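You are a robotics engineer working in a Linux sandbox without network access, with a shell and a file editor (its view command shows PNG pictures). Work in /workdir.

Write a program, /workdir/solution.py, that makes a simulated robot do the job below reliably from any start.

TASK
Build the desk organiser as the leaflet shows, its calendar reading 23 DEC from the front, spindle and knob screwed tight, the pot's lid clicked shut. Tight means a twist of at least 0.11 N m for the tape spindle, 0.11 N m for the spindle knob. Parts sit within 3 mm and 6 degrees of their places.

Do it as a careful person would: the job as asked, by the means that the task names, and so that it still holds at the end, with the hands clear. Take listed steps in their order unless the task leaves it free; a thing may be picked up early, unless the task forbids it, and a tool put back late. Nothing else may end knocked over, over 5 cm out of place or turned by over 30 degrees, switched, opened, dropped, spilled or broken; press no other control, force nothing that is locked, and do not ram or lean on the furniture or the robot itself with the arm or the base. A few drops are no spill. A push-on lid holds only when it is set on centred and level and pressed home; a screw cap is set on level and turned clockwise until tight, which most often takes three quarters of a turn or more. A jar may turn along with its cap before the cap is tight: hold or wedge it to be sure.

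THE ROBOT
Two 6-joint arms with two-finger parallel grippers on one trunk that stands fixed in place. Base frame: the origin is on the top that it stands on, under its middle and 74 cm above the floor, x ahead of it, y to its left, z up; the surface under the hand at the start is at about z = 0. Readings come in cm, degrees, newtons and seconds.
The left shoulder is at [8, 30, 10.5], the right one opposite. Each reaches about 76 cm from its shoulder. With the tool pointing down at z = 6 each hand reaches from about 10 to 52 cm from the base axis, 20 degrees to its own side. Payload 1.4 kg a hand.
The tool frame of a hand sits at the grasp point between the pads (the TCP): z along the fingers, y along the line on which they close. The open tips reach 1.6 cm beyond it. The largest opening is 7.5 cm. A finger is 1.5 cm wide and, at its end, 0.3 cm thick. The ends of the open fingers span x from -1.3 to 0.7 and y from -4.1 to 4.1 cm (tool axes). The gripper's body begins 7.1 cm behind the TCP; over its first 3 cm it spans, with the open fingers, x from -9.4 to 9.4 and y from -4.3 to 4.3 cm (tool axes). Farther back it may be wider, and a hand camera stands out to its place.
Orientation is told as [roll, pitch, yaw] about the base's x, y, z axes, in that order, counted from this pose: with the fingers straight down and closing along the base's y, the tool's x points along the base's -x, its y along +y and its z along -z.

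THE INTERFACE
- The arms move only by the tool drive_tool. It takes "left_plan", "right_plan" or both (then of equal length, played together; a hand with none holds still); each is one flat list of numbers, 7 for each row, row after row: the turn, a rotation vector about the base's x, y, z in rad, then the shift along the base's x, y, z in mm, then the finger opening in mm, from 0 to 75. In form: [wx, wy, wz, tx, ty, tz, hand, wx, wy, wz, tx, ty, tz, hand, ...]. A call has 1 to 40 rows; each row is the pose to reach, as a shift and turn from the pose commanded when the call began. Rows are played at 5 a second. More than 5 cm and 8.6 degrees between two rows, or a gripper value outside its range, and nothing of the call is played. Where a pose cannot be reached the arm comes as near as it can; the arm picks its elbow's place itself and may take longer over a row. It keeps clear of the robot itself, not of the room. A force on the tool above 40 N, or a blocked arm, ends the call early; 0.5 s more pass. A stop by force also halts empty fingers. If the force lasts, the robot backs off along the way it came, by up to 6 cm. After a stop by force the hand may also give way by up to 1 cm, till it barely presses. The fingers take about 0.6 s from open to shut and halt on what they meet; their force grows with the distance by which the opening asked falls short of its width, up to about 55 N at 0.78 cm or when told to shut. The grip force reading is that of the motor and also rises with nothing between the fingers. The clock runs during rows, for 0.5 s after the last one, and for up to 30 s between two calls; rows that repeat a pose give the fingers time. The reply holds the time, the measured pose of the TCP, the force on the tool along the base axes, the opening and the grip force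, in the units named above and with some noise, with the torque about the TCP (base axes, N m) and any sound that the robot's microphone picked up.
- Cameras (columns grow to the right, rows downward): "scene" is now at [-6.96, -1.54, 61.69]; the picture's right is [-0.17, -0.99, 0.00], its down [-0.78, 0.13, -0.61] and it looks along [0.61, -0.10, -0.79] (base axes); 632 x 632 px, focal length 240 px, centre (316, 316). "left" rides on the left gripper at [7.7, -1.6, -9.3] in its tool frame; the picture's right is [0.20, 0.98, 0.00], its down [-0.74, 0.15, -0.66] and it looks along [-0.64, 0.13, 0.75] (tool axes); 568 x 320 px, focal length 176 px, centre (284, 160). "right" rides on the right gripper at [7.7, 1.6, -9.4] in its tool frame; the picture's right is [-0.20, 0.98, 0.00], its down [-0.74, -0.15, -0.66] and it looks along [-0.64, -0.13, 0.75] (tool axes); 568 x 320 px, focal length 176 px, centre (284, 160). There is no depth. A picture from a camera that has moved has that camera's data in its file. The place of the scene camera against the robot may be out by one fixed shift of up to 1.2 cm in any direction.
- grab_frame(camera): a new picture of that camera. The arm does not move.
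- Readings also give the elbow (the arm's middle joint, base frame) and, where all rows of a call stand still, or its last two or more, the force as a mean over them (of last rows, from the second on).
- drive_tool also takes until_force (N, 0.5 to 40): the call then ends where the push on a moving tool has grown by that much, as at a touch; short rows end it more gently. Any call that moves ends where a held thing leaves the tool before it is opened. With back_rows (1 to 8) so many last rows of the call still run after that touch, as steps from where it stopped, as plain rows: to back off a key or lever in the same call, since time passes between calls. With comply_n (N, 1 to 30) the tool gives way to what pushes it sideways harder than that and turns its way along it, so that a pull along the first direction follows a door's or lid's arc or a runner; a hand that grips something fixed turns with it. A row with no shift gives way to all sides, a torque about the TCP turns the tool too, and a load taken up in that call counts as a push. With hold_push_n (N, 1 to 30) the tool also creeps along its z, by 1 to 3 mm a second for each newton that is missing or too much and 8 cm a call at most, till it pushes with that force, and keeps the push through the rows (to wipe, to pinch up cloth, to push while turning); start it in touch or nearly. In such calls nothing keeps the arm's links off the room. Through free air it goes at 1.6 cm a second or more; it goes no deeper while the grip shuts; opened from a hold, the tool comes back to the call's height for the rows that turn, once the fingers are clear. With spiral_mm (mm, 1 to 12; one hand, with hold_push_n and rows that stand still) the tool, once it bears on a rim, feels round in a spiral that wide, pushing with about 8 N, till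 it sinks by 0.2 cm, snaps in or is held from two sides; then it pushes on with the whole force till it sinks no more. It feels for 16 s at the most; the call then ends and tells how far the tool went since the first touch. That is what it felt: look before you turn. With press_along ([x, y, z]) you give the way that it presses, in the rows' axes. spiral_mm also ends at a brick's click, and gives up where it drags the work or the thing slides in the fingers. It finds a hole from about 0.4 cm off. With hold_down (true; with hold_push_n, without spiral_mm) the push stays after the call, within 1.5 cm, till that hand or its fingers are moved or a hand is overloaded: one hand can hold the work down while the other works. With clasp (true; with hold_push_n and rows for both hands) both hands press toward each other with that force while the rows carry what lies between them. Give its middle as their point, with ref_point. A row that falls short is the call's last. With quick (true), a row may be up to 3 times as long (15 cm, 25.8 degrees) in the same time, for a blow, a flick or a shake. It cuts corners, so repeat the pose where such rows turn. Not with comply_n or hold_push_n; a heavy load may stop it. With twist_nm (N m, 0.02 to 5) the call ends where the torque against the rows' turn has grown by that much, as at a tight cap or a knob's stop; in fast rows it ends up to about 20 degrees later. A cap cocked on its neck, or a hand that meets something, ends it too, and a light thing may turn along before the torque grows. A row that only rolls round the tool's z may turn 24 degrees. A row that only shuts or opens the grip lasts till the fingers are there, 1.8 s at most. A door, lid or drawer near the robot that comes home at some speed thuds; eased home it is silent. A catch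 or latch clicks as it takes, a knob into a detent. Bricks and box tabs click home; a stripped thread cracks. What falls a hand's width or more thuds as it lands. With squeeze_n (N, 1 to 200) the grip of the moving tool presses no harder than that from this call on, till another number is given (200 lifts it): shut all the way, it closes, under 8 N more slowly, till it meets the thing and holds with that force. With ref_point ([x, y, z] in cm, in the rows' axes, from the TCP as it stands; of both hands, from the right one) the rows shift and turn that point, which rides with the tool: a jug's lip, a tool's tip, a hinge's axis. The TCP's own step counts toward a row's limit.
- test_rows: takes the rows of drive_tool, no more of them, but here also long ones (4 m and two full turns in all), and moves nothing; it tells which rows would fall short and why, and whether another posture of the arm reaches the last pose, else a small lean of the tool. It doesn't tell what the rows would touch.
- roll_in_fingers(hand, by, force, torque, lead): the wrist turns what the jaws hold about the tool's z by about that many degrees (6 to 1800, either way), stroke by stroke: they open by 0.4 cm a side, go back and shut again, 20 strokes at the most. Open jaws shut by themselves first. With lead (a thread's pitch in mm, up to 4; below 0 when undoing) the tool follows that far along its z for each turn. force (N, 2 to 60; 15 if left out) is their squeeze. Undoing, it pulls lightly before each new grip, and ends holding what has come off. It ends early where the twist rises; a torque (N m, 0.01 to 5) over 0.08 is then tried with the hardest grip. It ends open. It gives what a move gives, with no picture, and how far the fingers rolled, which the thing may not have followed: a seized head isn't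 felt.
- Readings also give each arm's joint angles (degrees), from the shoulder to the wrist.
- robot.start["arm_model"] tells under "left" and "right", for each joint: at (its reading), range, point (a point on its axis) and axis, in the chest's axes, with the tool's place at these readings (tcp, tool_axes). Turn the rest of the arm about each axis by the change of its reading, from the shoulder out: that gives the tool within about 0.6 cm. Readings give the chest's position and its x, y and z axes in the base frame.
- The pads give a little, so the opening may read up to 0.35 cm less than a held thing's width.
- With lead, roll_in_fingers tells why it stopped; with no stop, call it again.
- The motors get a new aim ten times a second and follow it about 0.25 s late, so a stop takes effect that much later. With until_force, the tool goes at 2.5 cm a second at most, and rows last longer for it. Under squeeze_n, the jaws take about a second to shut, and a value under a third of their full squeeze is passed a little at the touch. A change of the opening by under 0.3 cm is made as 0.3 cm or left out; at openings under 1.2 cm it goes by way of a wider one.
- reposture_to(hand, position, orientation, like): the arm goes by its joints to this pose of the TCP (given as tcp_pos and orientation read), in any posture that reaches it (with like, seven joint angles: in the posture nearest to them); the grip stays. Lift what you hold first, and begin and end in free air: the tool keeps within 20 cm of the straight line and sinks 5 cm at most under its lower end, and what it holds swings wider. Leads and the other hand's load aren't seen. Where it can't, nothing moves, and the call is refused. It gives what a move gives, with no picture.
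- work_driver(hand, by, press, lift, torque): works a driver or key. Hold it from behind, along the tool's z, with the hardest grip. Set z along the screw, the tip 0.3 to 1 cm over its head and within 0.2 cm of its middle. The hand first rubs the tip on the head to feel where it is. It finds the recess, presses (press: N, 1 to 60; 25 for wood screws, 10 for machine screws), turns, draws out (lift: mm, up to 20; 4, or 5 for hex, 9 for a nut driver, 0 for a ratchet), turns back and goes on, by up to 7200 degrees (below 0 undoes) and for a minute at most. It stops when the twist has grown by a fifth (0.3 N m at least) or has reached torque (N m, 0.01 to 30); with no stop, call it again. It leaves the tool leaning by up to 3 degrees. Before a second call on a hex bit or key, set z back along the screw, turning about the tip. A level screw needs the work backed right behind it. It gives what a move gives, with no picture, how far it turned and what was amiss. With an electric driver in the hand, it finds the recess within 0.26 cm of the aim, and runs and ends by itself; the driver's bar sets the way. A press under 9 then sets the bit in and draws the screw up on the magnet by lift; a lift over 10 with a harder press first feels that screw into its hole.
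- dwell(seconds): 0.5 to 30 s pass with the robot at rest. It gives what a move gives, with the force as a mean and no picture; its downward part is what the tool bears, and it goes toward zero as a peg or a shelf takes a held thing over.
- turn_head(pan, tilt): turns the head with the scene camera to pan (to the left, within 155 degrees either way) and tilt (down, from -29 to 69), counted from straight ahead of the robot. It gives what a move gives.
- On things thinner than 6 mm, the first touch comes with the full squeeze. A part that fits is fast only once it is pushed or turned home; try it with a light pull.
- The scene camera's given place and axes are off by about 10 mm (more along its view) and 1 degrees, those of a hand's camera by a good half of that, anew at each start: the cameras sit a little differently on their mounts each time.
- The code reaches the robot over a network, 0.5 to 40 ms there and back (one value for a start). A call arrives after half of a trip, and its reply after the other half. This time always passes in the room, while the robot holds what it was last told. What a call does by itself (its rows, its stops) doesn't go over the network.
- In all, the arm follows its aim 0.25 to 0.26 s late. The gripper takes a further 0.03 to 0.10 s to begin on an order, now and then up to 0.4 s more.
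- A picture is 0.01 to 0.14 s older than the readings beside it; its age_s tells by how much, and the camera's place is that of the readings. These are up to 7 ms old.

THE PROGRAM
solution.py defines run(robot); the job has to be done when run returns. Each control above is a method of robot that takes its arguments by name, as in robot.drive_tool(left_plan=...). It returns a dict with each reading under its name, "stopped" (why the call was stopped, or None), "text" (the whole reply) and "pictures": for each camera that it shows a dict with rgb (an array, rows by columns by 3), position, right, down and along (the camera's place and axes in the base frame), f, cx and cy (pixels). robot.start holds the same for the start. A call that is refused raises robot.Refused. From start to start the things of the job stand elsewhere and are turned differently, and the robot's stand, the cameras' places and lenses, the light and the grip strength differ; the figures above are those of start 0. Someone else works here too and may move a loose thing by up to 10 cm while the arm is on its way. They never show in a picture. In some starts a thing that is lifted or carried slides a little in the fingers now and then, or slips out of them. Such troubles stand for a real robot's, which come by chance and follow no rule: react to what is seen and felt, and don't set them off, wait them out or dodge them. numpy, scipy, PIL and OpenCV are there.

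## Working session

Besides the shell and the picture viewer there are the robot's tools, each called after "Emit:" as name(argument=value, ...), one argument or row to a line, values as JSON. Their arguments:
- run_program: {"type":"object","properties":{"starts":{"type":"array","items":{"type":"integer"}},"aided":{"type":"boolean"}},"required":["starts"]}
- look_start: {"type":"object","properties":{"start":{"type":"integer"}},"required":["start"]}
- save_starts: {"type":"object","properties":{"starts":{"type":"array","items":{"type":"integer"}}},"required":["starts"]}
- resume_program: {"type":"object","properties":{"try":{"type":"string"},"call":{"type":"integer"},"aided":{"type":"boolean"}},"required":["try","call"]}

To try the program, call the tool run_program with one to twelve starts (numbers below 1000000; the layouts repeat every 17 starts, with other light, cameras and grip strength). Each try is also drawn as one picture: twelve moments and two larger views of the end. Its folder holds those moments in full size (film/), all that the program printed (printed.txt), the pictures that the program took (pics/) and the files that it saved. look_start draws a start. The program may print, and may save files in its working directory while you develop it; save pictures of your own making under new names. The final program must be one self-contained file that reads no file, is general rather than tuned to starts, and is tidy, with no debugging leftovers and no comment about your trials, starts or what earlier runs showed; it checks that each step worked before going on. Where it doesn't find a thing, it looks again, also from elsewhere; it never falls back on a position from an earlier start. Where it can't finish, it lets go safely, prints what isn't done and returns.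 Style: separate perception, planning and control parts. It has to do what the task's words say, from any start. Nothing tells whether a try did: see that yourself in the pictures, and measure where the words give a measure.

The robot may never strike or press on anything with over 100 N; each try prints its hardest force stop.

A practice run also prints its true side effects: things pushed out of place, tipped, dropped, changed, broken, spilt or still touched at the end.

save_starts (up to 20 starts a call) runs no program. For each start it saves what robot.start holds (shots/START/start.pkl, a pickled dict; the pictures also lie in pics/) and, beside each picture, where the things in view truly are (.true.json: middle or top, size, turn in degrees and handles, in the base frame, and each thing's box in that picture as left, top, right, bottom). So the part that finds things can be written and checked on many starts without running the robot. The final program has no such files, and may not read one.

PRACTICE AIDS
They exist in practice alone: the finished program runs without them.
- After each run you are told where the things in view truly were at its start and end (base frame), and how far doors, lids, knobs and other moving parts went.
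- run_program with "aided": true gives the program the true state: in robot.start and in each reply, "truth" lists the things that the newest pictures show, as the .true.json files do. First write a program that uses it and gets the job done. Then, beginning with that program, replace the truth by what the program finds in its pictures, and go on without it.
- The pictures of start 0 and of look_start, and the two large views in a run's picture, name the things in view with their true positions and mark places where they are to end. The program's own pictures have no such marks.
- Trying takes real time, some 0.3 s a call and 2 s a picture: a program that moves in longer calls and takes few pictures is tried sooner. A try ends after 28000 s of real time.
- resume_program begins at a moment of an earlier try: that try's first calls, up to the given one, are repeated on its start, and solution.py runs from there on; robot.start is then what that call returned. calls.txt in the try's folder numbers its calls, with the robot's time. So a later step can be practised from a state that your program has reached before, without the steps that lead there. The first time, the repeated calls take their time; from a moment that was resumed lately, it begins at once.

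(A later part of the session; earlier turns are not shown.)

```bash
cd /workdir; cat src/30_vision.py src/35_belief.py
```

```text
# ---------------------------------------------------------------------------
# Perception: pictures, and fitting a shape to the edges in a picture
# ---------------------------------------------------------------------------

# Hue and its tolerance, then the ranges of saturation and of brightness (the table is 1).
COLOURS = {
    "teal": (180, 16, 0.4, 1.1, 0.05, 1.2),
    "orange": (22, 12, 0.68, 1.1, 0.2, 1.8),
    "yellow": (50, 9, 0.58, 1.1, 0.15, 1.6),
    "pink": (327, 16, 0.3, 0.9, 0.25, 1.7),
    "green": (148, 15, 0.42, 1.1, 0.12, 1.2),
    "blue": (229, 14, 0.45, 1.1, 0.12, 1.3),
    "white": (0, 180, -0.1, 0.17, 0.35, 2.0),
    "brown": (15, 40, 0.08, 0.75, 0.06, 0.45),
    "wood": (32, 11, 0.24, 0.72, 0.12, 1.6),
    "metal": (0, 180, -0.1, 0.24, 0.1, 2.0),
    "black": (0, 180, -0.1, 0.4, -0.1, 0.36),
}


def ramp(value, width):
    return np.clip(0.5 + value / width, 0, 1)


class View:
    """One picture, balanced so that the table is white. The methods take points in the camera's axes."""

    def __init__(self, camera, picture, white=None):
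        self.camera = camera
        self.rgb = picture["rgb"]
        self.focal = picture["f"]
        self.centre = np.array([picture["cx"], picture["cy"]]) - 0.5
        self.white = self.find_white(white)
        self.balanced = (self.rgb / self.white).astype(np.float32)
        self.linear = self.balanced ** 1.5
        self.hsv = cv2.cvtColor(cv2.GaussianBlur(self.balanced, (0, 0), 0.7), cv2.COLOR_RGB2HSV)
        self.matches = {}

    def find_white(self, earlier):
        pixels = self.rgb[::4, ::4].reshape(-1, 3).astype(float) + 1
        tinted = pixels if earlier is None else pixels / unit(earlier)
        pale = pixels[tinted.min(1) > (0.78 if earlier is None else 0.86) * tinted.max(1)]
        if len(pale) < 200:
            return np.full(3, 190.0) if earlier is None else earlier
        white = np.median(pale[pale.sum(1) >= np.percentile(pale.sum(1), 75)], axis=0)
        return white if earlier is None else unit(unit(white) + 2 * unit(earlier)) * norm(white)

    def match(self, colour):
        """How well each pixel fits a colour, from 0 to 1."""
        if colour == "print" and colour not in self.matches:
            grey = self.balanced.mean(2)
            busy = cv2.GaussianBlur(abs(grey - cv2.medianBlur(grey, 5)) / (grey + 0.3), (0, 0), 2)
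            self.matches[colour] = ramp(busy - 0.012, 0.012)
        if colour not in self.matches:
            hue, spread, pale, rich, dark, bright = COLOURS[colour]
            h, s, v = cv2.split(self.hsv)
            fit = ramp(spread + 3 * (spread == 180) - abs(wrap(h - hue, 360)), 6)
            fit *= ramp(s - pale, 0.1) * ramp(rich - s, 0.1) * ramp(v - dark, 0.06) * ramp(bright - v, 0.15)
            self.matches[colour] = fit.astype(np.float32)
        return self.matches[colour]

    def project(self, points):
        return points[..., :2] / np.maximum(points[..., 2:], 0.5) * self.focal + self.centre

    def shows(self, points, border=3):
        pixel, (rows, columns) = self.project(points), self.rgb.shape[:2]
        return ((points[..., 2] > 1.5) & (pixel.min(-1) > border)
                & (pixel[..., 0] < columns - 1 - border) & (pixel[..., 1] < rows - 1 - border))

    def hull(self, points):
        """The outline of some points, in sixteenths of a pixel."""
        return cv2.convexHull(np.rint(16 * self.project(points)).astype(np.int32))

    def fill(self, colour, corners, covered):
        """How well a colour fills the outline of some corners and is absent round it."""
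        hull = self.hull(corners)
        x, y, columns, rows = np.array(cv2.boundingRect(hull)) // 16
        ring = max(2, min(columns, rows) // 6)
        low = np.maximum((x - ring, y - ring), 0)
        window = np.s_[low[1]:max(y + rows + ring + 2, 0), low[0]:max(x + columns + ring + 2, 0)]
        free, match = ~covered[window], self.match(colour)[window]
        if not free.any():
            return 0.0
        marks = np.zeros(free.shape, np.uint8)
        cv2.polylines(marks, [hull - 16 * low], True, 1, 2 * int(ring), shift=4)
        cv2.fillConvexPoly(marks, hull - 16 * low, 2, shift=4)
        inside, around = match[free & (marks == 2)], match[free & (marks == 1)]
        area = cv2.contourArea(hull) / 256 + 1
        return (inside.sum() / (0.6 * len(inside) + 0.4 * area)
                - 0.8 * around.sum() / (len(around) + 1) * min(1, len(inside) / area))

    @staticmethod
    def sample(image, pixels):
        return cv2.remap(image, pixels.astype(np.float32), None, cv2.INTER_LINEAR, borderMode=cv2.BORDER_REPLICATE)


def hidden(points, blockers):
    """Which points (camera axes) lie behind the blockers: (solid, its pose, margin)."""
    mask = np.zeros(len(points), bool)
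    rays = unit(points)
    for solid, place, margin in blockers:
        centre = apply(place, solid.centre)
        near = ~mask & (norm(centre) ** 2 - (rays @ centre) ** 2 < (solid.radius + margin + 0.3) ** 2)
        if near.any():
            back = inverse(place)
            mask[near] = solid.hides(back[:3, 3], apply(back, points[near]), margin)
    return mask


class EdgeProbe:
    """The edges of a shape that a camera should see, and the picture's evidence across each."""

    STEP = 0.5
    BLOOM = 0.2

    def __init__(self, view, shape, place, up, blockers):
        rows = shape.edges
        points = apply(place, rows[:, :3])
        tangent, face_a, face_b = (rows[:, i:i + 3] @ place[:3, :3].T for i in (3, 6, 9))
        rays = unit(points)
        facing_a, facing_b = -(rays * face_a).sum(1), -(rays * face_b).sum(1)
        both = np.minimum(facing_a, facing_b) > 0
        kind = np.where(both, rows[:, 13], rows[:, 12])
        keep = (np.maximum(facing_a, facing_b) > 0) & (kind != UNSEEN)
        keep &= ~both | (np.minimum(facing_a, facing_b) > 0.12)
        facing = max(rows[keep, 14].sum(), 1e-6)
        keep &= view.shows(points)
        keep[keep] = ~hidden(points[keep], blockers + [(s, place, -0.03) for s in shape.solids])
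        self.share = rows[keep, 14].sum() / facing

        rise = (face_a - face_b) @ up
        outward = np.where(both[:, None], (face_b - face_a) * np.where(rise < 0, -1, 1)[:, None], face_a + face_b)
        plane = np.cross(tangent, rays)
        plane *= np.sign((plane * outward).sum(1))[:, None]
        spacing = rows[:, 14] * np.linalg.norm(plane, axis=1) * view.focal / np.maximum(points[:, 2], 1)
        keep &= np.diff(np.floor(np.cumsum(np.minimum(spacing, 1) * keep)), prepend=0) > 0

        self.view, self.shape = view, shape
        self.local = rows[keep, :3]
        self.normal = unit(plane[keep, :2])
        self.outline = kind[keep] == OUTLINE
        self.either_way = (both & (abs(rise) < 0.5))[keep]
        self.length = np.clip(spacing[keep], 1, 3)

    def slopes(self, place):
        """How each edge moves across itself, in pixels, as the shape is nudged."""
        points = apply(place, self.local)
        depth = points[:, 2:]
        pull = np.c_[self.normal / depth, -(self.normal * points[:, :2]).sum(1, keepdims=True) / depth ** 2]
        pull = pull @ place[:3, :3] * self.view.focal
        return np.c_[pull, np.cross(self.local, pull)]

    def read(self, place, reach):
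        """Offsets across the edges, and for each the edge strength, its likeness and its sign."""
        view = self.view
        offsets = np.arange(-reach - 2, reach + 2.01, self.STEP)
        line = view.project(apply(place, self.local))[:, None] + offsets[:, None] * self.normal[:, None]
        along = (self.normal[:, ::-1] * [1, -1])[:, None]
        colour = sum(view.sample(view.linear, line + k * along) for k in (-1, 0, 1)) / 3
        match = view.sample(view.match(self.shape.colour), line)
        change = colour[:, 5:-3] - colour[:, 3:-5]
        level = (colour[:, 6:-2] + colour[:, 2:-6]).mean(2) + 0.12
        darkening = -change.mean(2)
        shade = np.where(self.either_way[:, None], abs(darkening), np.maximum(darkening, -0.25 * darkening))
        strength = np.where(self.outline[:, None], np.sqrt((change ** 2).mean(2)), shade)
        inside, outside = match[:, :-8], match[:, 8:]
        likeness = (0.15 + 0.85 * inside) * np.where(self.outline[:, None], 1 - 0.5 * outside, 1)
        return offsets[4:-4], strength, np.tanh(strength / level / 0.06) * likeness, np.tanh(4 * darkening / level)

    def nearest(self, place, spread):
        """The best edge near each sample: its offset and how convincing it is."""
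        offsets, strength, likeness, darkening = self.read(place, math.ceil(2 * spread + 1))
        left, middle, right = strength[:, :-2], strength[:, 1:-1], strength[:, 2:]
        merit = ((middle > left) & (middle >= right)) * likeness[:, 1:-1]
        rank = merit * np.sqrt(middle) * np.exp(-0.5 * (offsets[1:-1] / spread) ** 2)
        at = np.arange(len(merit)), rank.argmax(1)
        curve = np.minimum(left[at] - 2 * middle[at] + right[at], -1e-9)
        fine = np.clip(0.5 * (left[at] - right[at]) / curve, -0.5, 0.5) * self.STEP
        return offsets[1:-1][at[1]] + fine - self.BLOOM * darkening[:, 1:-1][at], merit[at]

    def best_step(self, place, covariance, random):
        """A coarse search among the nudges that the covariance allows."""
        slopes = self.slopes(place)
        spread = np.sqrt(((slopes @ covariance) * slopes).sum(1))
        offsets, _, likeness, _ = self.read(place, int(np.clip(3 * np.median(spread), 4, 40)))
        few = np.unique(np.linspace(0, len(slopes) - 1, 250).astype(int))
        slopes, likeness = slopes[few], np.pad(likeness[few], ((0, 0), (1, 1)))
        weights = np.linalg.inv(covariance + 1e-12 * np.eye(6))
        mean, scatter = np.zeros(6), covariance * 1.5
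        for count in (2500, 800, 500, 400, 300, 300):
            blur = max(0.25 * math.sqrt(np.median(((slopes @ scatter) * slopes).sum(1))), 0.5) / self.STEP
            field = ndimage.gaussian_filter1d(likeness, blur, axis=1, mode="constant")
            field[:, [0, -1]] = 0
            steps = mean + random.standard_normal((count, 6)) @ np.linalg.cholesky(scatter + 1e-12 * np.eye(6)).T
            columns = np.rint((steps @ slopes.T - offsets[0]) / self.STEP).astype(int) + 1
            score = field[np.arange(len(few)), np.clip(columns, 0, field.shape[1] - 1)] @ self.length[few]
            score *= np.exp(-0.004 * ((steps @ weights) * steps).sum(1))
            best = steps[np.argsort(-score)[:30]]
            mean, scatter = best.mean(0), 1.2 * np.cov(best.T) + 0.08 * scatter
        return mean


class Fit:
    """A shape fitted to one picture, starting from an expected pose and its covariance."""

    def __init__(self, view, shape, expected, covariance, up, blockers):
        self.place, self.step = expected, np.zeros(6)
        self.information, self.wish = np.zeros((6, 6)), np.zeros(6)
        self.quality = self.length = self.share = self.surprise = 0.0
        random = np.random.default_rng(0)
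        for share in (1, 0.1, 0.01):
            probe = EdgeProbe(view, shape, self.place, up, blockers)
            if probe.length.sum() < 15:
                return
            slopes = probe.slopes(self.place)
            if np.median(((slopes @ covariance) * slopes).sum(1)) * share < 1:
                break
            self.step = self.step + probe.best_step(self.place, covariance * share, random)
            self.place = nudged(expected, self.step)
        for spread in (2.5, 1.5, 1.0, 1.0):
            if spread > 1:
                probe = EdgeProbe(view, shape, self.place, up, blockers)
            if probe.length.sum() < 15:
                return
            self.refine(probe, spread, expected, covariance)
        self.probe = probe

    def refine(self, probe, spread, expected, covariance):
        offset, merit = probe.nearest(self.place, spread)
        slopes = probe.slopes(self.place)
        offset = offset + slopes @ self.step
        slopes = np.c_[slopes, probe.outline]
        swell = 0.0
        for _ in range(3):
            self.misses = offset - slopes @ np.r_[self.step, swell]
            weight = merit * probe.length / (1 + (self.misses / (0.5 * spread)) ** 2) ** 2
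            weight *= min(0.7, 250 / max(weight.sum(), 1e-6))
            normal, right = slopes.T @ (slopes * weight[:, None]), slopes.T @ (weight * offset)
            stiffness = normal[6, 6] + 1 / 0.15 ** 2
            self.information = normal[:6, :6] - np.outer(normal[6, :6], normal[6, :6]) / stiffness
            self.wish = right[:6] - normal[6, :6] * right[6] / stiffness
            pull = np.linalg.solve(np.eye(6) + self.information @ covariance, self.wish)
            self.step = covariance @ pull
            self.surprise = float(self.step @ pull)
            swell = (right[6] - normal[6, :6] @ self.step) / stiffness
        self.place = nudged(expected, self.step)
        self.agrees = (abs(self.misses) < 0.8) & (merit > 0.12)
        self.length, self.share = float(probe.length.sum()), probe.share
        self.quality = float(probe.length @ self.agrees) / self.length
# ---------------------------------------------------------------------------
# Perception: one Kalman filter over the arms' errors, the cameras and the things
# ---------------------------------------------------------------------------


def doubt(level, height, tilt, spin, place=None):
    """A pose covariance from spreads in cm and degrees; with a place, in that pose's own axes."""
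    covariance = np.diag([level, level, height, tilt * DEG, tilt * DEG, spin * DEG]) ** 2
    if place is None:
        return covariance
    turn = np.kron(np.eye(2), place[:3, :3])
    return turn.T @ covariance @ turn


class Belief:
    """The joint covariance of all estimates."""

    def __init__(self):
        self.covariance = np.zeros((0, 0))
        self.members = []

    def enrol(self, member, covariance):
        size = len(self.covariance)
        at = slice(size, size + len(covariance))
        self.covariance = np.pad(self.covariance, (0, len(covariance)))
        self.covariance[at, at] = covariance
        self.members.append(member)
        return at

    def blank(self):
        return np.zeros((6, len(self.covariance)))

    def spread(self, slopes):
        return slopes @ self.covariance @ slopes.T

    def fade(self, at, keep, covariance):
        """Keeps a share of what is known about one estimate, and adds new doubt."""
        self.covariance[at] *= np.reshape(keep, (-1, 1))
        self.covariance[:, at] *= keep
        self.covariance[at, at] += covariance

    def redefine(self, at, slopes):
        rows = slopes @ self.covariance
        self.covariance[at], self.covariance[:, at] = rows, rows.T
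        self.covariance[at, at] = rows @ slopes.T

    def absorb(self, slopes, information, wish):
        """Takes in a measurement of a pose, given in information form."""
        cross = self.covariance @ slopes.T
        gain = cross @ np.linalg.inv(np.eye(6) + information @ slopes @ cross)
        self.covariance -= gain @ information @ cross.T
        self.covariance = (self.covariance + self.covariance.T) / 2
        step = gain @ wish
        for member in self.members:
            member.correct(step[member.at])


class Frame:
    """An estimated pose, given in the axes of a parent frame or of the table."""

    def __init__(self, belief, local, covariance, parent=None):
        self.belief, self.local, self.parent = belief, local, parent
        self.at = belief.enrol(self, covariance)

    @property
    def pose(self):
        return self.local if self.parent is None else self.parent.pose @ self.local

    def correct(self, step):
        self.local = nudged(self.local, step)

    def slopes(self):
        slopes = self.belief.blank() if self.parent is None else adjoint(inverse(self.local)) @ self.parent.slopes()
        slopes[:, self.at] += np.eye(6)
        return slopes

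    def attach(self, parent):
        """From now on the frame moves with another parent."""
        local, slopes = (self.pose, self.slopes()) if parent is None else relation(parent, self)
        self.belief.redefine(self.at, slopes)
        self.local, self.parent = local, parent

    def loosen(self, covariance):
        self.belief.fade(self.at, 1.0, covariance)

    def restart(self, local, covariance, parent=None):
        self.local, self.parent = local, parent
        self.belief.fade(self.at, 0.0, covariance)


def relation(observer, frame):
    """The pose of a frame in an observer's axes, and its slopes."""
    local = inverse(observer.pose) @ frame.pose
    return local, frame.slopes() - adjoint(inverse(local)) @ observer.slopes()


class Hand:
    """Where the fingers truly are: the motors' readings, plus the joints' offsets, their sag
    under gravity and their slack, on a foot that may stand a little askew."""

    OFFSET = np.array([1.0, 1.0, 1.0, 2.5, 2.5, 2.5]) * DEG
    SAG = np.array([0.0, 0.05, 0.03, 0.7, 1.0, 0.2]) * DEG
    SAG_DOUBT = np.array([0.0, 0.05, 0.05, 0.5, 0.6, 0.4]) * DEG
    SLACK = np.array([0.14, 0.05, 0.06, 0.1, 0.1, 0.1]) * DEG
    FOOT = np.array([0.7, 0.7, 0.4, 0.7 * DEG, 0.7 * DEG, 0.3 * DEG])
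    MASSES = np.array([1.5, 1.0, 0.4, 0.4, 0.7])

    def __init__(self, belief, chain, reading):
        self.belief, self.chain = belief, chain
        self.errors = np.r_[np.zeros(6), self.SAG, np.zeros(12)]
        self.at = belief.enrol(self, np.diag(np.r_[self.OFFSET, self.SAG_DOUBT, self.SLACK, self.FOOT]) ** 2)
        self.slack = slice(self.at.start + 12, self.at.start + 18)
        self.opening, self.finger_fits = WIDEST, 0
        self.read(chain.solve(reading))

    def load(self, joints):
        """The torque of the arm's weight on each joint, in N m."""
        points, axes, tool = self.chain.frames(joints)
        centres = np.vstack([(points[1:4] + points[2:5]) / 2, points[4], apply(tool, (-3.5, 0, -8))])
        moments = np.cross(centres - points[:, None], -0.098 * Z) * self.MASSES[:, None]
        return (np.einsum("jmk,jk->jm", moments, axes) * np.triu(np.ones((6, 5)), -1)).sum(1)

    def bend(self, load):
        return self.errors[:6] + self.errors[6:12] * load + self.errors[12:18]

    def read(self, joints):
        self.joints, self.torques = joints, self.load(joints)
        self.correct(0.0)

    def follow(self, joints):
        """New readings; the farther a joint went, the less is known of its slack."""
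        keep = np.exp(-0.03 - (abs(joints - self.joints) + 0.1 * abs(joints - self.joints).max()) / DEG)
        self.errors[12:18] *= keep
        self.belief.fade(self.slack, keep, np.diag(self.SLACK ** 2 * (1 - keep ** 2)))
        self.read(joints)

    def strain(self):
        """A push on the tool bends the arm by an amount that is not known."""
        self.belief.fade(self.slack, 1.0, np.diag((self.SLACK + np.array([0.1, 0.1, 0.1, 0.3, 0.3, 0.2]) * DEG) ** 2))

    def correct(self, step):
        self.errors = self.errors + step
        foot = pose(self.chain.foot)
        self.stand = nudged(foot, self.errors[18:]) @ inverse(foot)
        points, axes, tool = self.chain.frames(self.joints + self.bend(self.torques))
        self.points, self.axes = apply(self.stand, points), axes @ self.stand[:3, :3].T
        self.pose = self.stand @ tool

    def slopes(self):
        turn = self.pose[:3, :3]
        joints = np.c_[np.cross(self.axes, self.pose[:3, 3] - self.points) @ turn, self.axes @ turn].T
        foot = adjoint(inverse(self.pose) @ self.stand @ pose(self.chain.foot))
        slopes = self.belief.blank()
        slopes[:, self.at] = np.c_[joints, joints * self.torques, joints, foot]
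        return slopes

    def joints_for(self, tool):
        """The readings at which the fingers truly have this pose, or None."""
        joints = self.chain.solve(inverse(self.stand) @ tool)
        return None if joints is None else joints - self.bend(self.load(joints - self.bend(self.load(joints))))
```

```bash
cd /workdir; cat src/40_world.py; cat dev/t1.py dev/lib.py dev/util.py
```

```text
# ---------------------------------------------------------------------------
# Perception: finding the things and keeping track of them
# ---------------------------------------------------------------------------

SIDES = ("left", "right")
WORK_AREA = ((8, 58), (-72, 46))
LINKS = [prism(circle(5.0, sides=8), -4, length + 4) for length in (10.7, 26.4, 25.2, 7.4)]
POST = prism(circle(6.5, sides=8), 0, 70)


def tool_reading(reply, side):
    turn = Rotation.from_euler("xyz", reply[f"{side}_orientation"], degrees=True).as_matrix()
    return pose(reply[f"{side}_tcp_pos"], turn @ TOOL_DOWN)


def camera_reading(picture):
    left, _, right = np.linalg.svd(np.c_[picture["right"], picture["down"], picture["along"]])
    return pose(picture["position"], left @ right)


def grid_points(xs, ys, step):
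    return np.mgrid[xs[0]:xs[1]:step, ys[0]:ys[1]:step].reshape(2, -1).T


class Thing(Frame):
    """A piece of the kit in the world. It has a pose only while it is known."""

    def __init__(self, belief, kind):
        super().__init__(belief, np.eye(4), np.zeros((6, 6)))
        self.kind, self.name, self.shape = kind, kind.name, kind.shape
        self.fixture = kind.seat is None
        self.known = self.seated = False
        self.misses = 0
        self.seen = -1
        self.turn, self.votes = 0, np.zeros(len(kind.turns))

    def found(self, place, covariance):
        self.restart(place, covariance)
        self.known, self.seated, self.misses = True, False, 0
        self.turn, self.votes = 0, -0.2 * np.array([turn[2, 2] < 0.5 for turn in self.kind.turns])

    def lose(self):
        self.attach(None)
        self.known = self.seated = False

    def placed_solids(self):
        place = self.pose
        return [(solid, place) for solid in self.shape.solids]

    @property
    def legible(self):
        """Whether it is settled which way round the thing lies."""
        return len(self.votes) == 1 or np.diff(np.sort(self.votes))[-1] > 0.35

    def read_prints(self, view, place, blockers):
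        """Lets each face in view vote on which way round the thing lies."""
        kind, half = self.kind, self.shape.size / 2
        first = place @ pose(rotation=kind.turns[self.turn].T)
        for name, (normal, right, up) in FACES.items():
            sizes = abs(right) @ half - 0.1, abs(up) @ half - 0.1
            across, along = np.mgrid[-sizes[0]:sizes[0]:0.15, -sizes[1]:sizes[1]:0.15].reshape(2, -1, 1)
            local = normal * half + across * right + along * up
            if kind.round:
                local = local[np.hypot(local[:, 0], local[:, 1]) < half[0] - 0.05]
            points = apply(first, local)
            if not len(points) or not view.shows(points).all():
                continue
            sharpness = -unit(points.mean(0)) @ first[:3, :3] @ normal * view.focal / points[:, 2].mean()
            clear = ~hidden(points, blockers)
            if sharpness < 2 or clear.mean() < 0.8:
                continue
            seen = view.sample(view.balanced, view.project(points[None, clear]))[0].mean(1)
            self.votes += min(1, (sharpness / 6) ** 2) * np.array(
                [self.likeness(seen, local[clear] @ turn, normal @ turn) for turn in kind.turns])
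        best = int(self.votes.argmax())
        if best != self.turn:
            change = kind.turns[self.turn].T @ kind.turns[best]
            slopes = self.belief.blank()
            slopes[:, self.at] = np.kron(np.eye(2), change.T)
            self.belief.redefine(self.at, slopes)
            self.local, self.turn = self.local @ pose(rotation=change), best

    def likeness(self, seen, local, normal):
        name, (_, right, up) = max(FACES.items(), key=lambda face: face[1][0] @ normal)
        if name not in self.kind.prints:
            return 0.3
        at = 39.5 + np.array([-local @ up, local @ right]) / PRINT_GRAIN
        expected = ndimage.map_coordinates(self.kind.prints[name], at, order=1)
        seen, expected = seen - seen.mean(), expected - expected.mean()
        return max(0.0, seen @ expected / (norm(expected) * norm(seen) + 1e-9))


class World:
    """What is known of the hands, the cameras and the things on the table."""

    def __init__(self, start):
        self.belief = Belief()
        self.hands, self.mounts, self.cameras, self.whites = {}, {}, {}, {}
        for side in SIDES:
            reading = tool_reading(start, side)
            self.hands[side] = Hand(self.belief, Chain(start["arm_model"][side]["point"][0]), reading)
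            self.mounts[side] = inverse(reading) @ camera_reading(start["pictures"][side])
            self.cameras[side] = Frame(self.belief, self.mounts[side], doubt(0.6, 0.6, 0.5, 0.5), self.hands[side])
        self.cameras["scene"] = Frame(self.belief, camera_reading(start["pictures"]["scene"]), doubt(0.8, 1.3, 1, 1))
        self.things = {kind.name: Thing(self.belief, kind) for kind in FIXTURES + PARTS}
        self.base = self.things["base"]
        self.looks = 0

    def known(self):
        return [thing for thing in self.things.values() if thing.known]

    def missing(self):
        return [thing for thing in self.things.values() if not thing.known]

    def arm_solids(self, side):
        hand = self.hands[side]
        links = [(link, pose(start, rot_between(Z, end - start)))
                 for link, start, end in zip(LINKS, hand.points, hand.points[1:])]
        return links + [(solid, hand.pose @ place) for solid, place in gripper_solids(hand.opening)]

    def floor(self, points):
        """The height of the table or board under each of some points."""
        heights = np.zeros(len(points))
        for thing in self.known():
            if thing.fixture and thing.name != "leaflet":
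                local = apply(inverse(thing.pose), np.c_[points[:, :2], heights * 0])
                for solid in thing.shape.solids:
                    inside = (abs(local - solid.centre) < np.ptp(solid.corners, axis=0) / 2)[:, :2].all(1)
                    heights[inside] = np.maximum(heights[inside], solid.corners[:, 2].max())
        return heights

    def resting_doubt(self, thing, place, level, spin):
        """The covariance of a thing at rest; across a board's edge it may lean."""
        if thing.fixture:
            return doubt(level, 0.01, 0.5 if thing.name == "leaflet" else 0.02, spin, place)
        corners = apply(place, thing.shape.corners)
        around = corners + 0.8 * unit((corners - place[:3, 3]) * [1, 1, 0])
        floors = self.floor(np.vstack([around, place[:3, 3]]))
        flat = abs(floors - corners[:, 2].min()).max() < 0.15
        covariance = doubt(level, 0.06 if flat else 0.4, 1.0 if flat else 9.0, spin, place)
        if thing.kind.round:
            covariance[5], covariance[:, 5] = 0, 0
        return covariance

    # Tracking

    def see(self, camera, picture):
        """Takes in one picture."""
        view = View(camera, picture, self.whites.get(camera))
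        self.whites[camera] = view.white
        self.looks += 1
        if camera in SIDES:
            hand = self.hands[camera]
            hand.follow(hand.chain.solve(camera_reading(picture) @ inverse(self.mounts[camera])))
            if hand.opening > 3.5 and hand.finger_fits < 8 and all(t.parent is not hand for t in self.known()):
                fit = self.fit(view, hand, finger_shape(hand.opening), [])
                if fit.quality > 0.8:
                    self.accept(view, hand, fit, 0.04, 0.1)
                    hand.finger_fits += 1
        for thing in sorted(self.known(), key=lambda t: (t is not self.base, not t.fixture, -t.seen)):
            self.track(view, thing)
        return view

    def blockers(self, view, thing):
        back = inverse(self.cameras[view.camera].pose)
        rows = [(solid, back @ place, 0.15) for side in SIDES for solid, place in self.arm_solids(side)]
        for other in self.known():
            if other is not thing:
                margin = -0.1 if other.fixture or other.seated else 0.05
                rows += [(solid, back @ place, margin) for solid, place in other.placed_solids()]
        return rows

    def fit(self, view, frame, shape, blockers, extra=0.0):
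        camera = self.cameras[view.camera]
        expected, slopes = relation(camera, frame)
        covariance = self.belief.spread(slopes) + extra + doubt(0.02, 0.02, 0.05, 0.05)
        return Fit(view, shape, expected, covariance, camera.pose[2, :3], blockers)

    def accept(self, view, frame, fit, shift_error, turn_error):
        """Takes in a fit, allowing for errors that its edges share."""
        _, slopes = relation(self.cameras[view.camera], frame)
        trust = np.linalg.inv(np.eye(6) + fit.information @ doubt(shift_error, shift_error, turn_error, turn_error))
        self.belief.absorb(slopes, trust @ fit.information, trust @ fit.wish)

    def confirm(self, view, thing, fit, blockers):
        error = norm(fit.place[:3, 3]) * (0.0006 if thing is self.base else 0.0012)
        error *= 4 if thing.name == "leaflet" else 1
        self.accept(view, thing, fit, error, error / thing.shape.radius / DEG * 1.5)
        thing.seen, thing.misses = self.looks, 0
        if thing.kind.prints and not thing.seated:
            thing.read_prints(view, fit.place, blockers)

    def track(self, view, thing):
        """Follows a thing that should be in view; one that is plainly not there is lost."""
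        place = inverse(self.cameras[view.camera].pose) @ thing.pose
        if not view.shows(apply(place, thing.shape.edges[::8, :3])).any():
            return
        blockers = self.blockers(view, thing)
        fit = self.fit(view, thing, thing.shape, blockers)
        if fit.length < 40:
            return
        if fit.quality > 0.72:
            self.confirm(view, thing, fit, blockers)
        elif fit.share > 0.3:
            self.retrieve(view, thing, fit, blockers)

    def retrieve(self, view, thing, failed, blockers):
        """Tries whether a thing has only shifted a little."""
        if thing.fixture:
            shift = doubt(0.6, 0.05, 0.1, 2, thing.pose)
        else:
            shift = doubt(0.5, 0.4, 7, 0 if thing.kind.round else 8)
        fit = self.fit(view, thing, thing.shape, blockers, shift)
        if fit.quality > max(0.8, failed.quality + 0.15) and fit.share > 0.3:
            thing.loosen(shift)
            self.confirm(view, thing, fit, blockers)
        elif max(fit.quality, failed.quality) < 0.55 and failed.share > 0.5 and not isinstance(thing.parent, Hand):
            thing.misses += 2 if failed.length > 120 else 1
            if thing.misses >= (4 if thing.fixture or thing.seated else 2):
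                thing.lose()

    # Searching

    def search(self, view, things=None):
        """Looks in one picture for the things that are missing, the large ones first."""
        for thing in sorted(things or self.missing(), key=lambda t: (not t.fixture, t is not self.base, -t.shape.radius)):
            if thing.fixture or all(other.known for other in self.things.values() if other.fixture):
                self.find(view, thing)

    def cover(self, view, thing):
        """The pixels that something known already explains."""
        back = inverse(self.cameras[view.camera].pose)
        solids = self.arm_solids("left") + self.arm_solids("right")
        for other in self.known():
            if thing.fixture or not other.fixture or other.name == "leaflet":
                solids += other.placed_solids()
        mask = np.zeros(view.rgb.shape[:2], np.uint8)
        for solid, place in solids:
            corners = apply(back @ place, solid.corners)
            if (corners[:, 2] > 1).mean() > 0.6:
                cv2.fillConvexPoly(mask, view.hull(corners), 1, shift=4)
        return mask > 0

    def attitudes(self, thing):
        """The places to try for a thing: rotations, each with its positions."""
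        kind = thing.kind
        if thing.fixture:
            half = {"tray": (-72, -10), "rack": (5, 46)}.get(thing.name, (-35, 20))
            spots = grid_points((38, 62) if thing.name == "leaflet" else (15, 48), half, 1.5)
            yaws = np.arange(-174, 181, 6) if thing is self.base else np.arange(-30, 31, 6)
            return [(rot_z(yaw * DEG), np.c_[spots, np.zeros(len(spots))]) for yaw in yaws]
        spots = grid_points(*WORK_AREA, 0.4 if kind.key_colour == "metal" else 0.8)
        floors, rows = self.floor(spots), []
        for rest in kind.rests:
            places = np.c_[spots, floors - (thing.shape.corners @ rest[2]).min()]
            yaws = [0] if kind.round and rest is UPRIGHT else np.arange(0, kind.period, 15)
            rows += [(rot_z(yaw * DEG) @ rest, places) for yaw in yaws]
        if "divider" in thing.name:
            rack = self.things["rack"].pose
            slots = [(*at, RACK_SLOT_FLOOR + thing.shape.size[2] / 2) for at in RACK_SLOTS]
            rows.append((rack[:3, :3] @ rot_z(-90 * DEG), apply(rack, slots)))
        return rows

    def candidates(self, view, thing):
        """The few poses at which the thing's colour best fills its outline."""
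        kind, back = thing.kind, inverse(self.cameras[view.camera].pose)
        covered = self.cover(view, thing)
        signs = (view.match(kind.key_colour) * ~covered).astype(np.float32)
        middle = kind.key_corners.mean(0)
        inner = middle + (kind.key_corners[np.linspace(0, len(kind.key_corners) - 1, 8).astype(int)] - middle) * 0.7
        outer = middle + (inner - middle) * 2.2
        rough = []
        for rotation, places in self.attitudes(thing):
            places = places[view.shows(apply(back, places + rotation @ middle))]
            for chunk in np.array_split(places, len(places) // 30000 + 1) if len(places) else ():
                inside, outside = (view.sample(signs, view.project(apply(back, chunk[:, None] + points @ rotation.T)))
                                   for points in (inner, outer))
                scores = inside.mean(1) - 0.7 * outside.mean(1)
                rough += [(scores[i], pose(chunk[i], rotation)) for i in np.argsort(-scores)[:60] if scores[i] > 0.15]
        rough = [place for _, place in sorted(rough, key=lambda row: -row[0])[:400]]
        fills = [view.fill(kind.key_colour, apply(back @ place, kind.key_corners), covered) for place in rough]
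        chosen = []
        for index in np.argsort(fills)[::-1]:
            gaps = [abs(difference(rough[index], other)) for other in chosen]
            if fills[index] > 0.25 and len(chosen) < 5 and all(norm(g[:3]) > 2 or norm(g[3:]) > 0.5 for g in gaps):
                chosen.append(rough[index])
        return chosen, covered

    def find(self, view, thing):
        places, covered = self.candidates(view, thing)
        blockers, best = self.blockers(view, thing), None
        for place in places:
            covariance = self.resting_doubt(thing, place, 1.2 if thing.fixture else 0.6, 4 if thing.fixture else 9)
            thing.restart(place, covariance)
            fit = self.fit(view, thing, thing.shape, blockers)
            fill = view.fill(thing.kind.key_colour, apply(fit.place, thing.kind.key_corners), covered)
            merit = fit.quality + 0.5 * fill
            if fit.quality > 0.7 and fit.share > 0.4 and fill > 0.3 and (best is None or merit > best[0]):
                best = merit, place, covariance, fit
        if best:
            thing.found(best[1], best[2])
            self.confirm(view, thing, best[3], blockers)
from lib import *
import time
NAME={'organiser base':'base','month bar':'month bar','clip pot':'pot','clip pot lid':'lid','tape spindle':'spindle'}
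def compare(w,tr):
    o=[]
    for t in w.things.values():
        if not t.known: o.append(t.name+':MISSING'); continue
        key={'base':'base','divider':'divider','cup':'cup','cube':'cube','bar':'bar','pot':'clip pot','roll':'roll','lid':'lid','spindle':'spindle'}.get(t.name.split()[-1])
        c=[x for x in tr if key and x['name'].endswith(key)]
        if not c: continue
        b=w.base.pose; tb=tr[0]; G=pose(tb['centre'][:2]+[0],rot_z(tb['yaw']*DEG))@inverse(b)
        d=min(norm((apply(G,t.pose[:3,3])-x['centre'])[:2]) for x in c)
        if d>.7: o.append('%s:%.1f%s'%(t.name,d,t.pose[:3,3].round(1)))
        if not t.legible and 'cube' in t.name+'' or (not t.legible and 'bar' in t.name): o.append(t.name+':illegible')
    return ' '.join(o)
def show(w,v,k=2):
    a=up((255*(v.rgb/255.)**.75).astype('u1'),k); C=w.cameras[v.camera].pose
    for t in w.known():
        Zp=inverse(C)@t.pose; pr=EdgeProbe(v,t.shape,Zp,C[2,:3],w.blockers(v,t))
        for x,y in v.project(apply(Zp,pr.local)): cv2.circle(a,(int((x+.5)*k*4),int((y+.5)*k*4)),3,(0,255,0) if t.seen==w.looks else (255,0,0),-1,cv2.LINE_AA,2)
    return a
if __name__=='__main__':
  ims=[]
  for i in map(int,sys.argv[1:]):
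    st=start(i); w=World(st); log=pickle.load(open(f'../runs/005_start{i}/log.pkl','rb')); tr=truth(i); t0=time.time()
    for e in log:
        if e['pic'] is not None and e['tag']=='park': w.see(e['side'],e['pic'])
    v=w.see('scene',[e['scene'] for e in log if 'scene' in e][0]); w.search(v); print(i,'scene %.1fs'%(time.time()-t0),compare(w,tr))
    a=show(w,v,2.5); c=(v.project(apply(inverse(w.cameras['scene'].pose),[35,-12,0]))*2.5).astype(int); ims.append(a[max(c[1]-330,0):c[1]+200,max(c[0]-600,0):c[0]+500])
    for e in log:
        for s in SIDES: w.hands[s].follow(w.hands[s].chain.solve(read_pose(e['r'],s)))
        if e['tag']=='s': v=w.see(e['side'],e['pic']); w.search(v)
    print('   all %.1fs'%(time.time()-t0),compare(w,tr))
  grid('a',ims,2)
import sys,glob
exec('\n'.join(open(f).read() for f in sorted(glob.glob('/workdir/src/*.py'))))
from util import *
np.set_printoptions(precision=3,suppress=True,linewidth=200)
def cam_pose(p):
    u,_,vt=np.linalg.svd(np.c_[p['right'],p['down'],p['along']]); return pose(p['position'],u@vt)
def read_pose(r,s): return pose(r[s+'_tcp_pos'],Rotation.from_euler('xyz',r[s+'_orientation'],degrees=True).as_matrix()@TOOL_DOWN)
def overlay(view,fits,k=2,gam=.75):
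    a=up((255*(view.rgb/255.)**gam).astype('u1'),k)
    for F in fits:
        if not hasattr(F,'probe'): continue
        uv=view.project(apply(F.place,F.probe.local))
        for (x,y),ok in zip(uv,F.agrees): cv2.circle(a,(int((x+.5)*k*4),int((y+.5)*k*4)),3,(0,255,0) if ok else (255,0,0),-1,cv2.LINE_AA,2)
    return a
def grid(name,ims,cols):
    H=max(a.shape[0] for a in ims); W=max(a.shape[1] for a in ims)
    ims=[np.pad(a,((0,H-a.shape[0]),(0,W-a.shape[1]),(0,0))) for a in ims]
    while len(ims)%cols: ims.append(ims[0]*0)
    save(name,np.vstack([np.hstack(ims[i:i+cols]) for i in range(0,len(ims),cols)]))
import json,pickle,numpy as np,cv2
def start(i): return pickle.load(open(f'/workdir/shots/{i}/start.pkl','rb'))
def truth(i):
    out=[]
    for c in ['scene','left','right']:
        for t in json.load(open(f'/workdir/shots/{i}/pics/000_{c}.true.json'))['things']:
            if not any(o['name']==t['name'] and o['centre']==t['centre'] for o in out): out.append(t)
    return out
def save(n,rgb): cv2.imwrite(f'/workdir/v/{n}.png',np.ascontiguousarray(rgb[...,::-1]))
def up(a,k): return cv2.resize(a,None,fx=k,fy=k,interpolation=cv2.INTER_CUBIC)
import glob,os
def pic(path):
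    d=json.load(open(path[:-4]+'.json')); d={k:(np.array(v) if isinstance(v,list) else v) for k,v in d.items()}
    d['rgb']=cv2.imread(path)[...,::-1].copy(); return d
def sheet(name,paths,cols=3,k=1,flip=True):
    ims=[]
    for p in paths:
        a=cv2.imread(p)[...,::-1].copy()
        if flip and 'scene' not in p: a=a[::-1,::-1].copy()
        if k!=1: a=up(a,k)
        cv2.putText(a,os.path.basename(p)[:-4],(5,18),0,.6,(255,255,0),2); ims.append(a)
    H=max(a.shape[0] for a in ims); W=max(a.shape[1] for a in ims)
    ims=[np.pad(a,((0,H-a.shape[0]),(0,W-a.shape[1]),(0,0))) for a in ims]
    while len(ims)%cols: ims.append(ims[0]*0)
    save(name,np.vstack([np.hstack(ims[i:i+cols]) for i in range(0,len(ims),cols)]))
```

```bash
cd /workdir; cat exp/common1.py exp/e3.py b.sh; ls runs runs/005_start1 | head -60; cat shots/0/pics/000_scene.true.json | head -c 3500
```

```text
import pickle,time
def read_pose(r,s): return pose(r[s+'_tcp_pos'],Rotation.from_euler('xyz',r[s+'_orientation'],degrees=True).as_matrix()@TOOL_DOWN)
LOG=[]
class A:
    def __init__(s,robot,side):
        s.r=robot; s.side=side; s.ch=Chain(robot.start['arm_model'][side]['point'][0]); s.cmd=read_pose(robot.start,side); s.g=75; s.last=robot.start
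    def rows(s,poses,**kw):
        rows=[]
        for T in poses:
            assert s.ch.margin(T)>0.5*DEG,(T,s.ch.solve(T)/DEG)
            rows+=list(rotvec(T[:3,:3]@s.cmd[:3,:3].T))+list((T[:3,3]-s.cmd[:3,3])*10)+[s.g]
        r=s.r.drive_tool(**{s.side+'_plan':[float(x) for x in rows]},**kw); s.cmd=poses[-1]; s.last=r
        if 'reach' in r['text'] or r['stopped']: print(r['text'])
        return r
    def go(s,T,tag='',look=True,hold=1):
        qa,qb=s.ch.solve(s.cmd),s.ch.solve(T); d=difference(s.cmd,T)
        n=int(max(norm(d[:3])/3,norm(d[3:])/(6*DEG),abs(qa-qb).max()/(6*DEG)))+1
        ps=[s.ch.forward(qa+(qb-qa)*k/n) for k in range(1,n+1)]+[T]*hold
        while ps: r=s.rows(ps[:40]); ps=ps[40:]
        s.note(tag,look)
    def note(s,tag,look):
        p=s.r.grab_frame(camera=s.side)['pictures'][s.side] if look else None
        LOG.append(dict(tag=tag,side=s.side,cmd=s.cmd,r={k:v for k,v in s.last.items() if k not in('pictures','truth')},pic=p))
RP=[([26,-52,16],-30,4),([39,-53,16],-25,14),([27,-33,16],0,4),([26,-12,16],45,4)]
LP=[([23,27,16],-5,8),([37,27,16],0,6),([33,26,16],-90,4),([26,8,16],-45,4)]
PARK={'right':([6,-56,17],-90,8),'left':([26,44,17],35,8)}
def hp(p): return hand_pose(p[0],p[1]*DEG,p[2]*DEG)
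def run(robot):
    L=A(robot,'left'); R=A(robot,'right')
    try:
        for a in (L,R):
            p=a.cmd[:3,3].copy(); p[2]=15; a.go(hand_pose(p,0,3*DEG),'up',False,hold=0); a.go(hp(PARK[a.side]),'park',True)
        LOG[-1]['scene']=robot.grab_frame(camera='scene')['pictures']['scene']
        for p in RP: R.go(hp(p),'s')
        R.go(hp(PARK['right']),'up',False)
        for p in LP: L.go(hp(p),'s')
    finally:
        pickle.dump(LOG,open('log.pkl','wb'))
#!/bin/bash
# usage: b.sh files... -> solution.py
cd /workdir; : > solution.py; first=1
for f in "$@"; do [ $first = 1 ] || printf '\n\n' >> solution.py; first=0; cat $f >> solution.py; done
python3 -m py_compile solution.py
runs:
002_start0
003_start2
003_start9
004_start0
005_start1
005_start13
005_start16
005_start3
005_start4
005_start5
005_start7
005_start9

runs/005_start1:
calls.txt
film
film.png
log.pkl
pics
printed.txt
solution.py
{"time_s": 0.0, "things": [{"name": "organiser base", "centre": [28.4, -18.3, 1.5], "size": [32.0, 14.0, 3.0], "yaw": -89.0, "tilt": 0, "foot_top_z": [0.0, 3.0], "box": [294, 316, 413, 377]}, {"name": "letter divider", "centre": [34.8, 32.1, 2.9], "size": [9.0, 0.6, 5.0], "yaw": -94.0, "tilt": 0, "foot_top_z": [0.4, 5.4], "box": [153, 344, 191, 354]}, {"name": "letter divider", "centre": [23.7, 33.0, 3.7], "size": [9.0, 0.6, 6.5], "yaw": -94.0, "tilt": 0, "foot_top_z": [0.4, 6.9], "box": [136, 380, 182, 394]}, {"name": "letter divider", "centre": [40.4, 31.7, 4.4], "size": [9.0, 0.6, 8.0], "yaw": -94.0, "tilt": 0, "foot_top_z": [0.4, 8.4], "box": [154, 321, 195, 339]}, {"name": "letter divider", "centre": [29.2, 32.5, 5.2], "size": [9.0, 0.6, 9.5], "yaw": -94.0, "tilt": 0, "foot_top_z": [0.4, 9.9], "box": [137, 353, 187, 373]}, {"name": "pencil cup", "centre": [39.3, -48.5,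 5.3], "size": [4.8, 4.8, 9.0], "yaw": 90.0, "tilt": 0, "foot_top_z": [0.8, 9.8], "box": [421, 279, 447, 309]}, {"name": "pencil cup", "centre": [42.1, -60.5, 4.6], "size": [4.8, 4.8, 7.5], "yaw": 132.0, "tilt": 0, "foot_top_z": [0.8, 8.3], "box": [449, 272, 475, 298]}, {"name": "pencil cup", "centre": [39.3, -40.5, 3.8], "size": [4.8, 4.8, 6.0], "yaw": 90.0, "tilt": 0, "foot_top_z": [0.8, 6.8], "box": [399, 289, 419, 312]}, {"name": "date cube", "centre": [40.3, -12.2, 1.8], "size": [3.6, 3.6, 3.6], "yaw": -155.0, "tilt": 0, "foot_top_z": [0.0, 3.6], "box": [315, 306, 331, 324]}, {"name": "date cube", "centre": [30.5, 19.4, 3.4], "size": [3.6, 3.6, 3.6], "yaw": -4.0, "tilt": 0, "foot_top_z": [1.6, 5.2], "box": [207, 346, 226, 365]}, {"name": "month bar", "centre": [23.1, 20.0, 3.1], "size": [7.6, 1.6, 1.6], "yaw": -94.0, "tilt": 0, "foot_top_z": [2.3, 3.9], "box": [196, 376, 229, 387]}, {"name": "clip pot", "centre": [31.5, -39.2, 2.4], "size": [4.4, 4.4, 3.2], "yaw": 90.0, "tilt": 0, "foot_top_z": [0.8, 4.0], "box": [405, 314, 423, 332]}, {"name": "tape roll", "centre": [20.5, -54.0, 1.6], "size": [4.6, 4.6, 1.5], "yaw": -178.0, "tilt": 0, "foot_top_z": [0.8, 2.3], "box": [468, 339, 479, 350]}, {"name": "tape roll", "centre": [21.1, -43.1, 1.6], "size": [4.6, 4.6, 1.5], "yaw": 99.0, "tilt": 0, "foot_top_z": [0.8, 2.3], "box": [432, 343, 451, 360]}, {"name": "tape roll", "centre": [29.9, -65.0, 0.8], "size": [4.6, 4.6, 1.5], "yaw": -1.0, "tilt": 0, "foot_top_z": [0.0, 1.5], "box": [481, 311, 497, 325]}, {"name": "clip pot lid", "centre": [31.5, -45.4, 2.1], "size": [4.4, 4.4, 2.5], "yaw": 90.0, "tilt": 0, "foot_top_z": [0.8, 3.3], "box": [424, 316, 439, 328]}]}
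```

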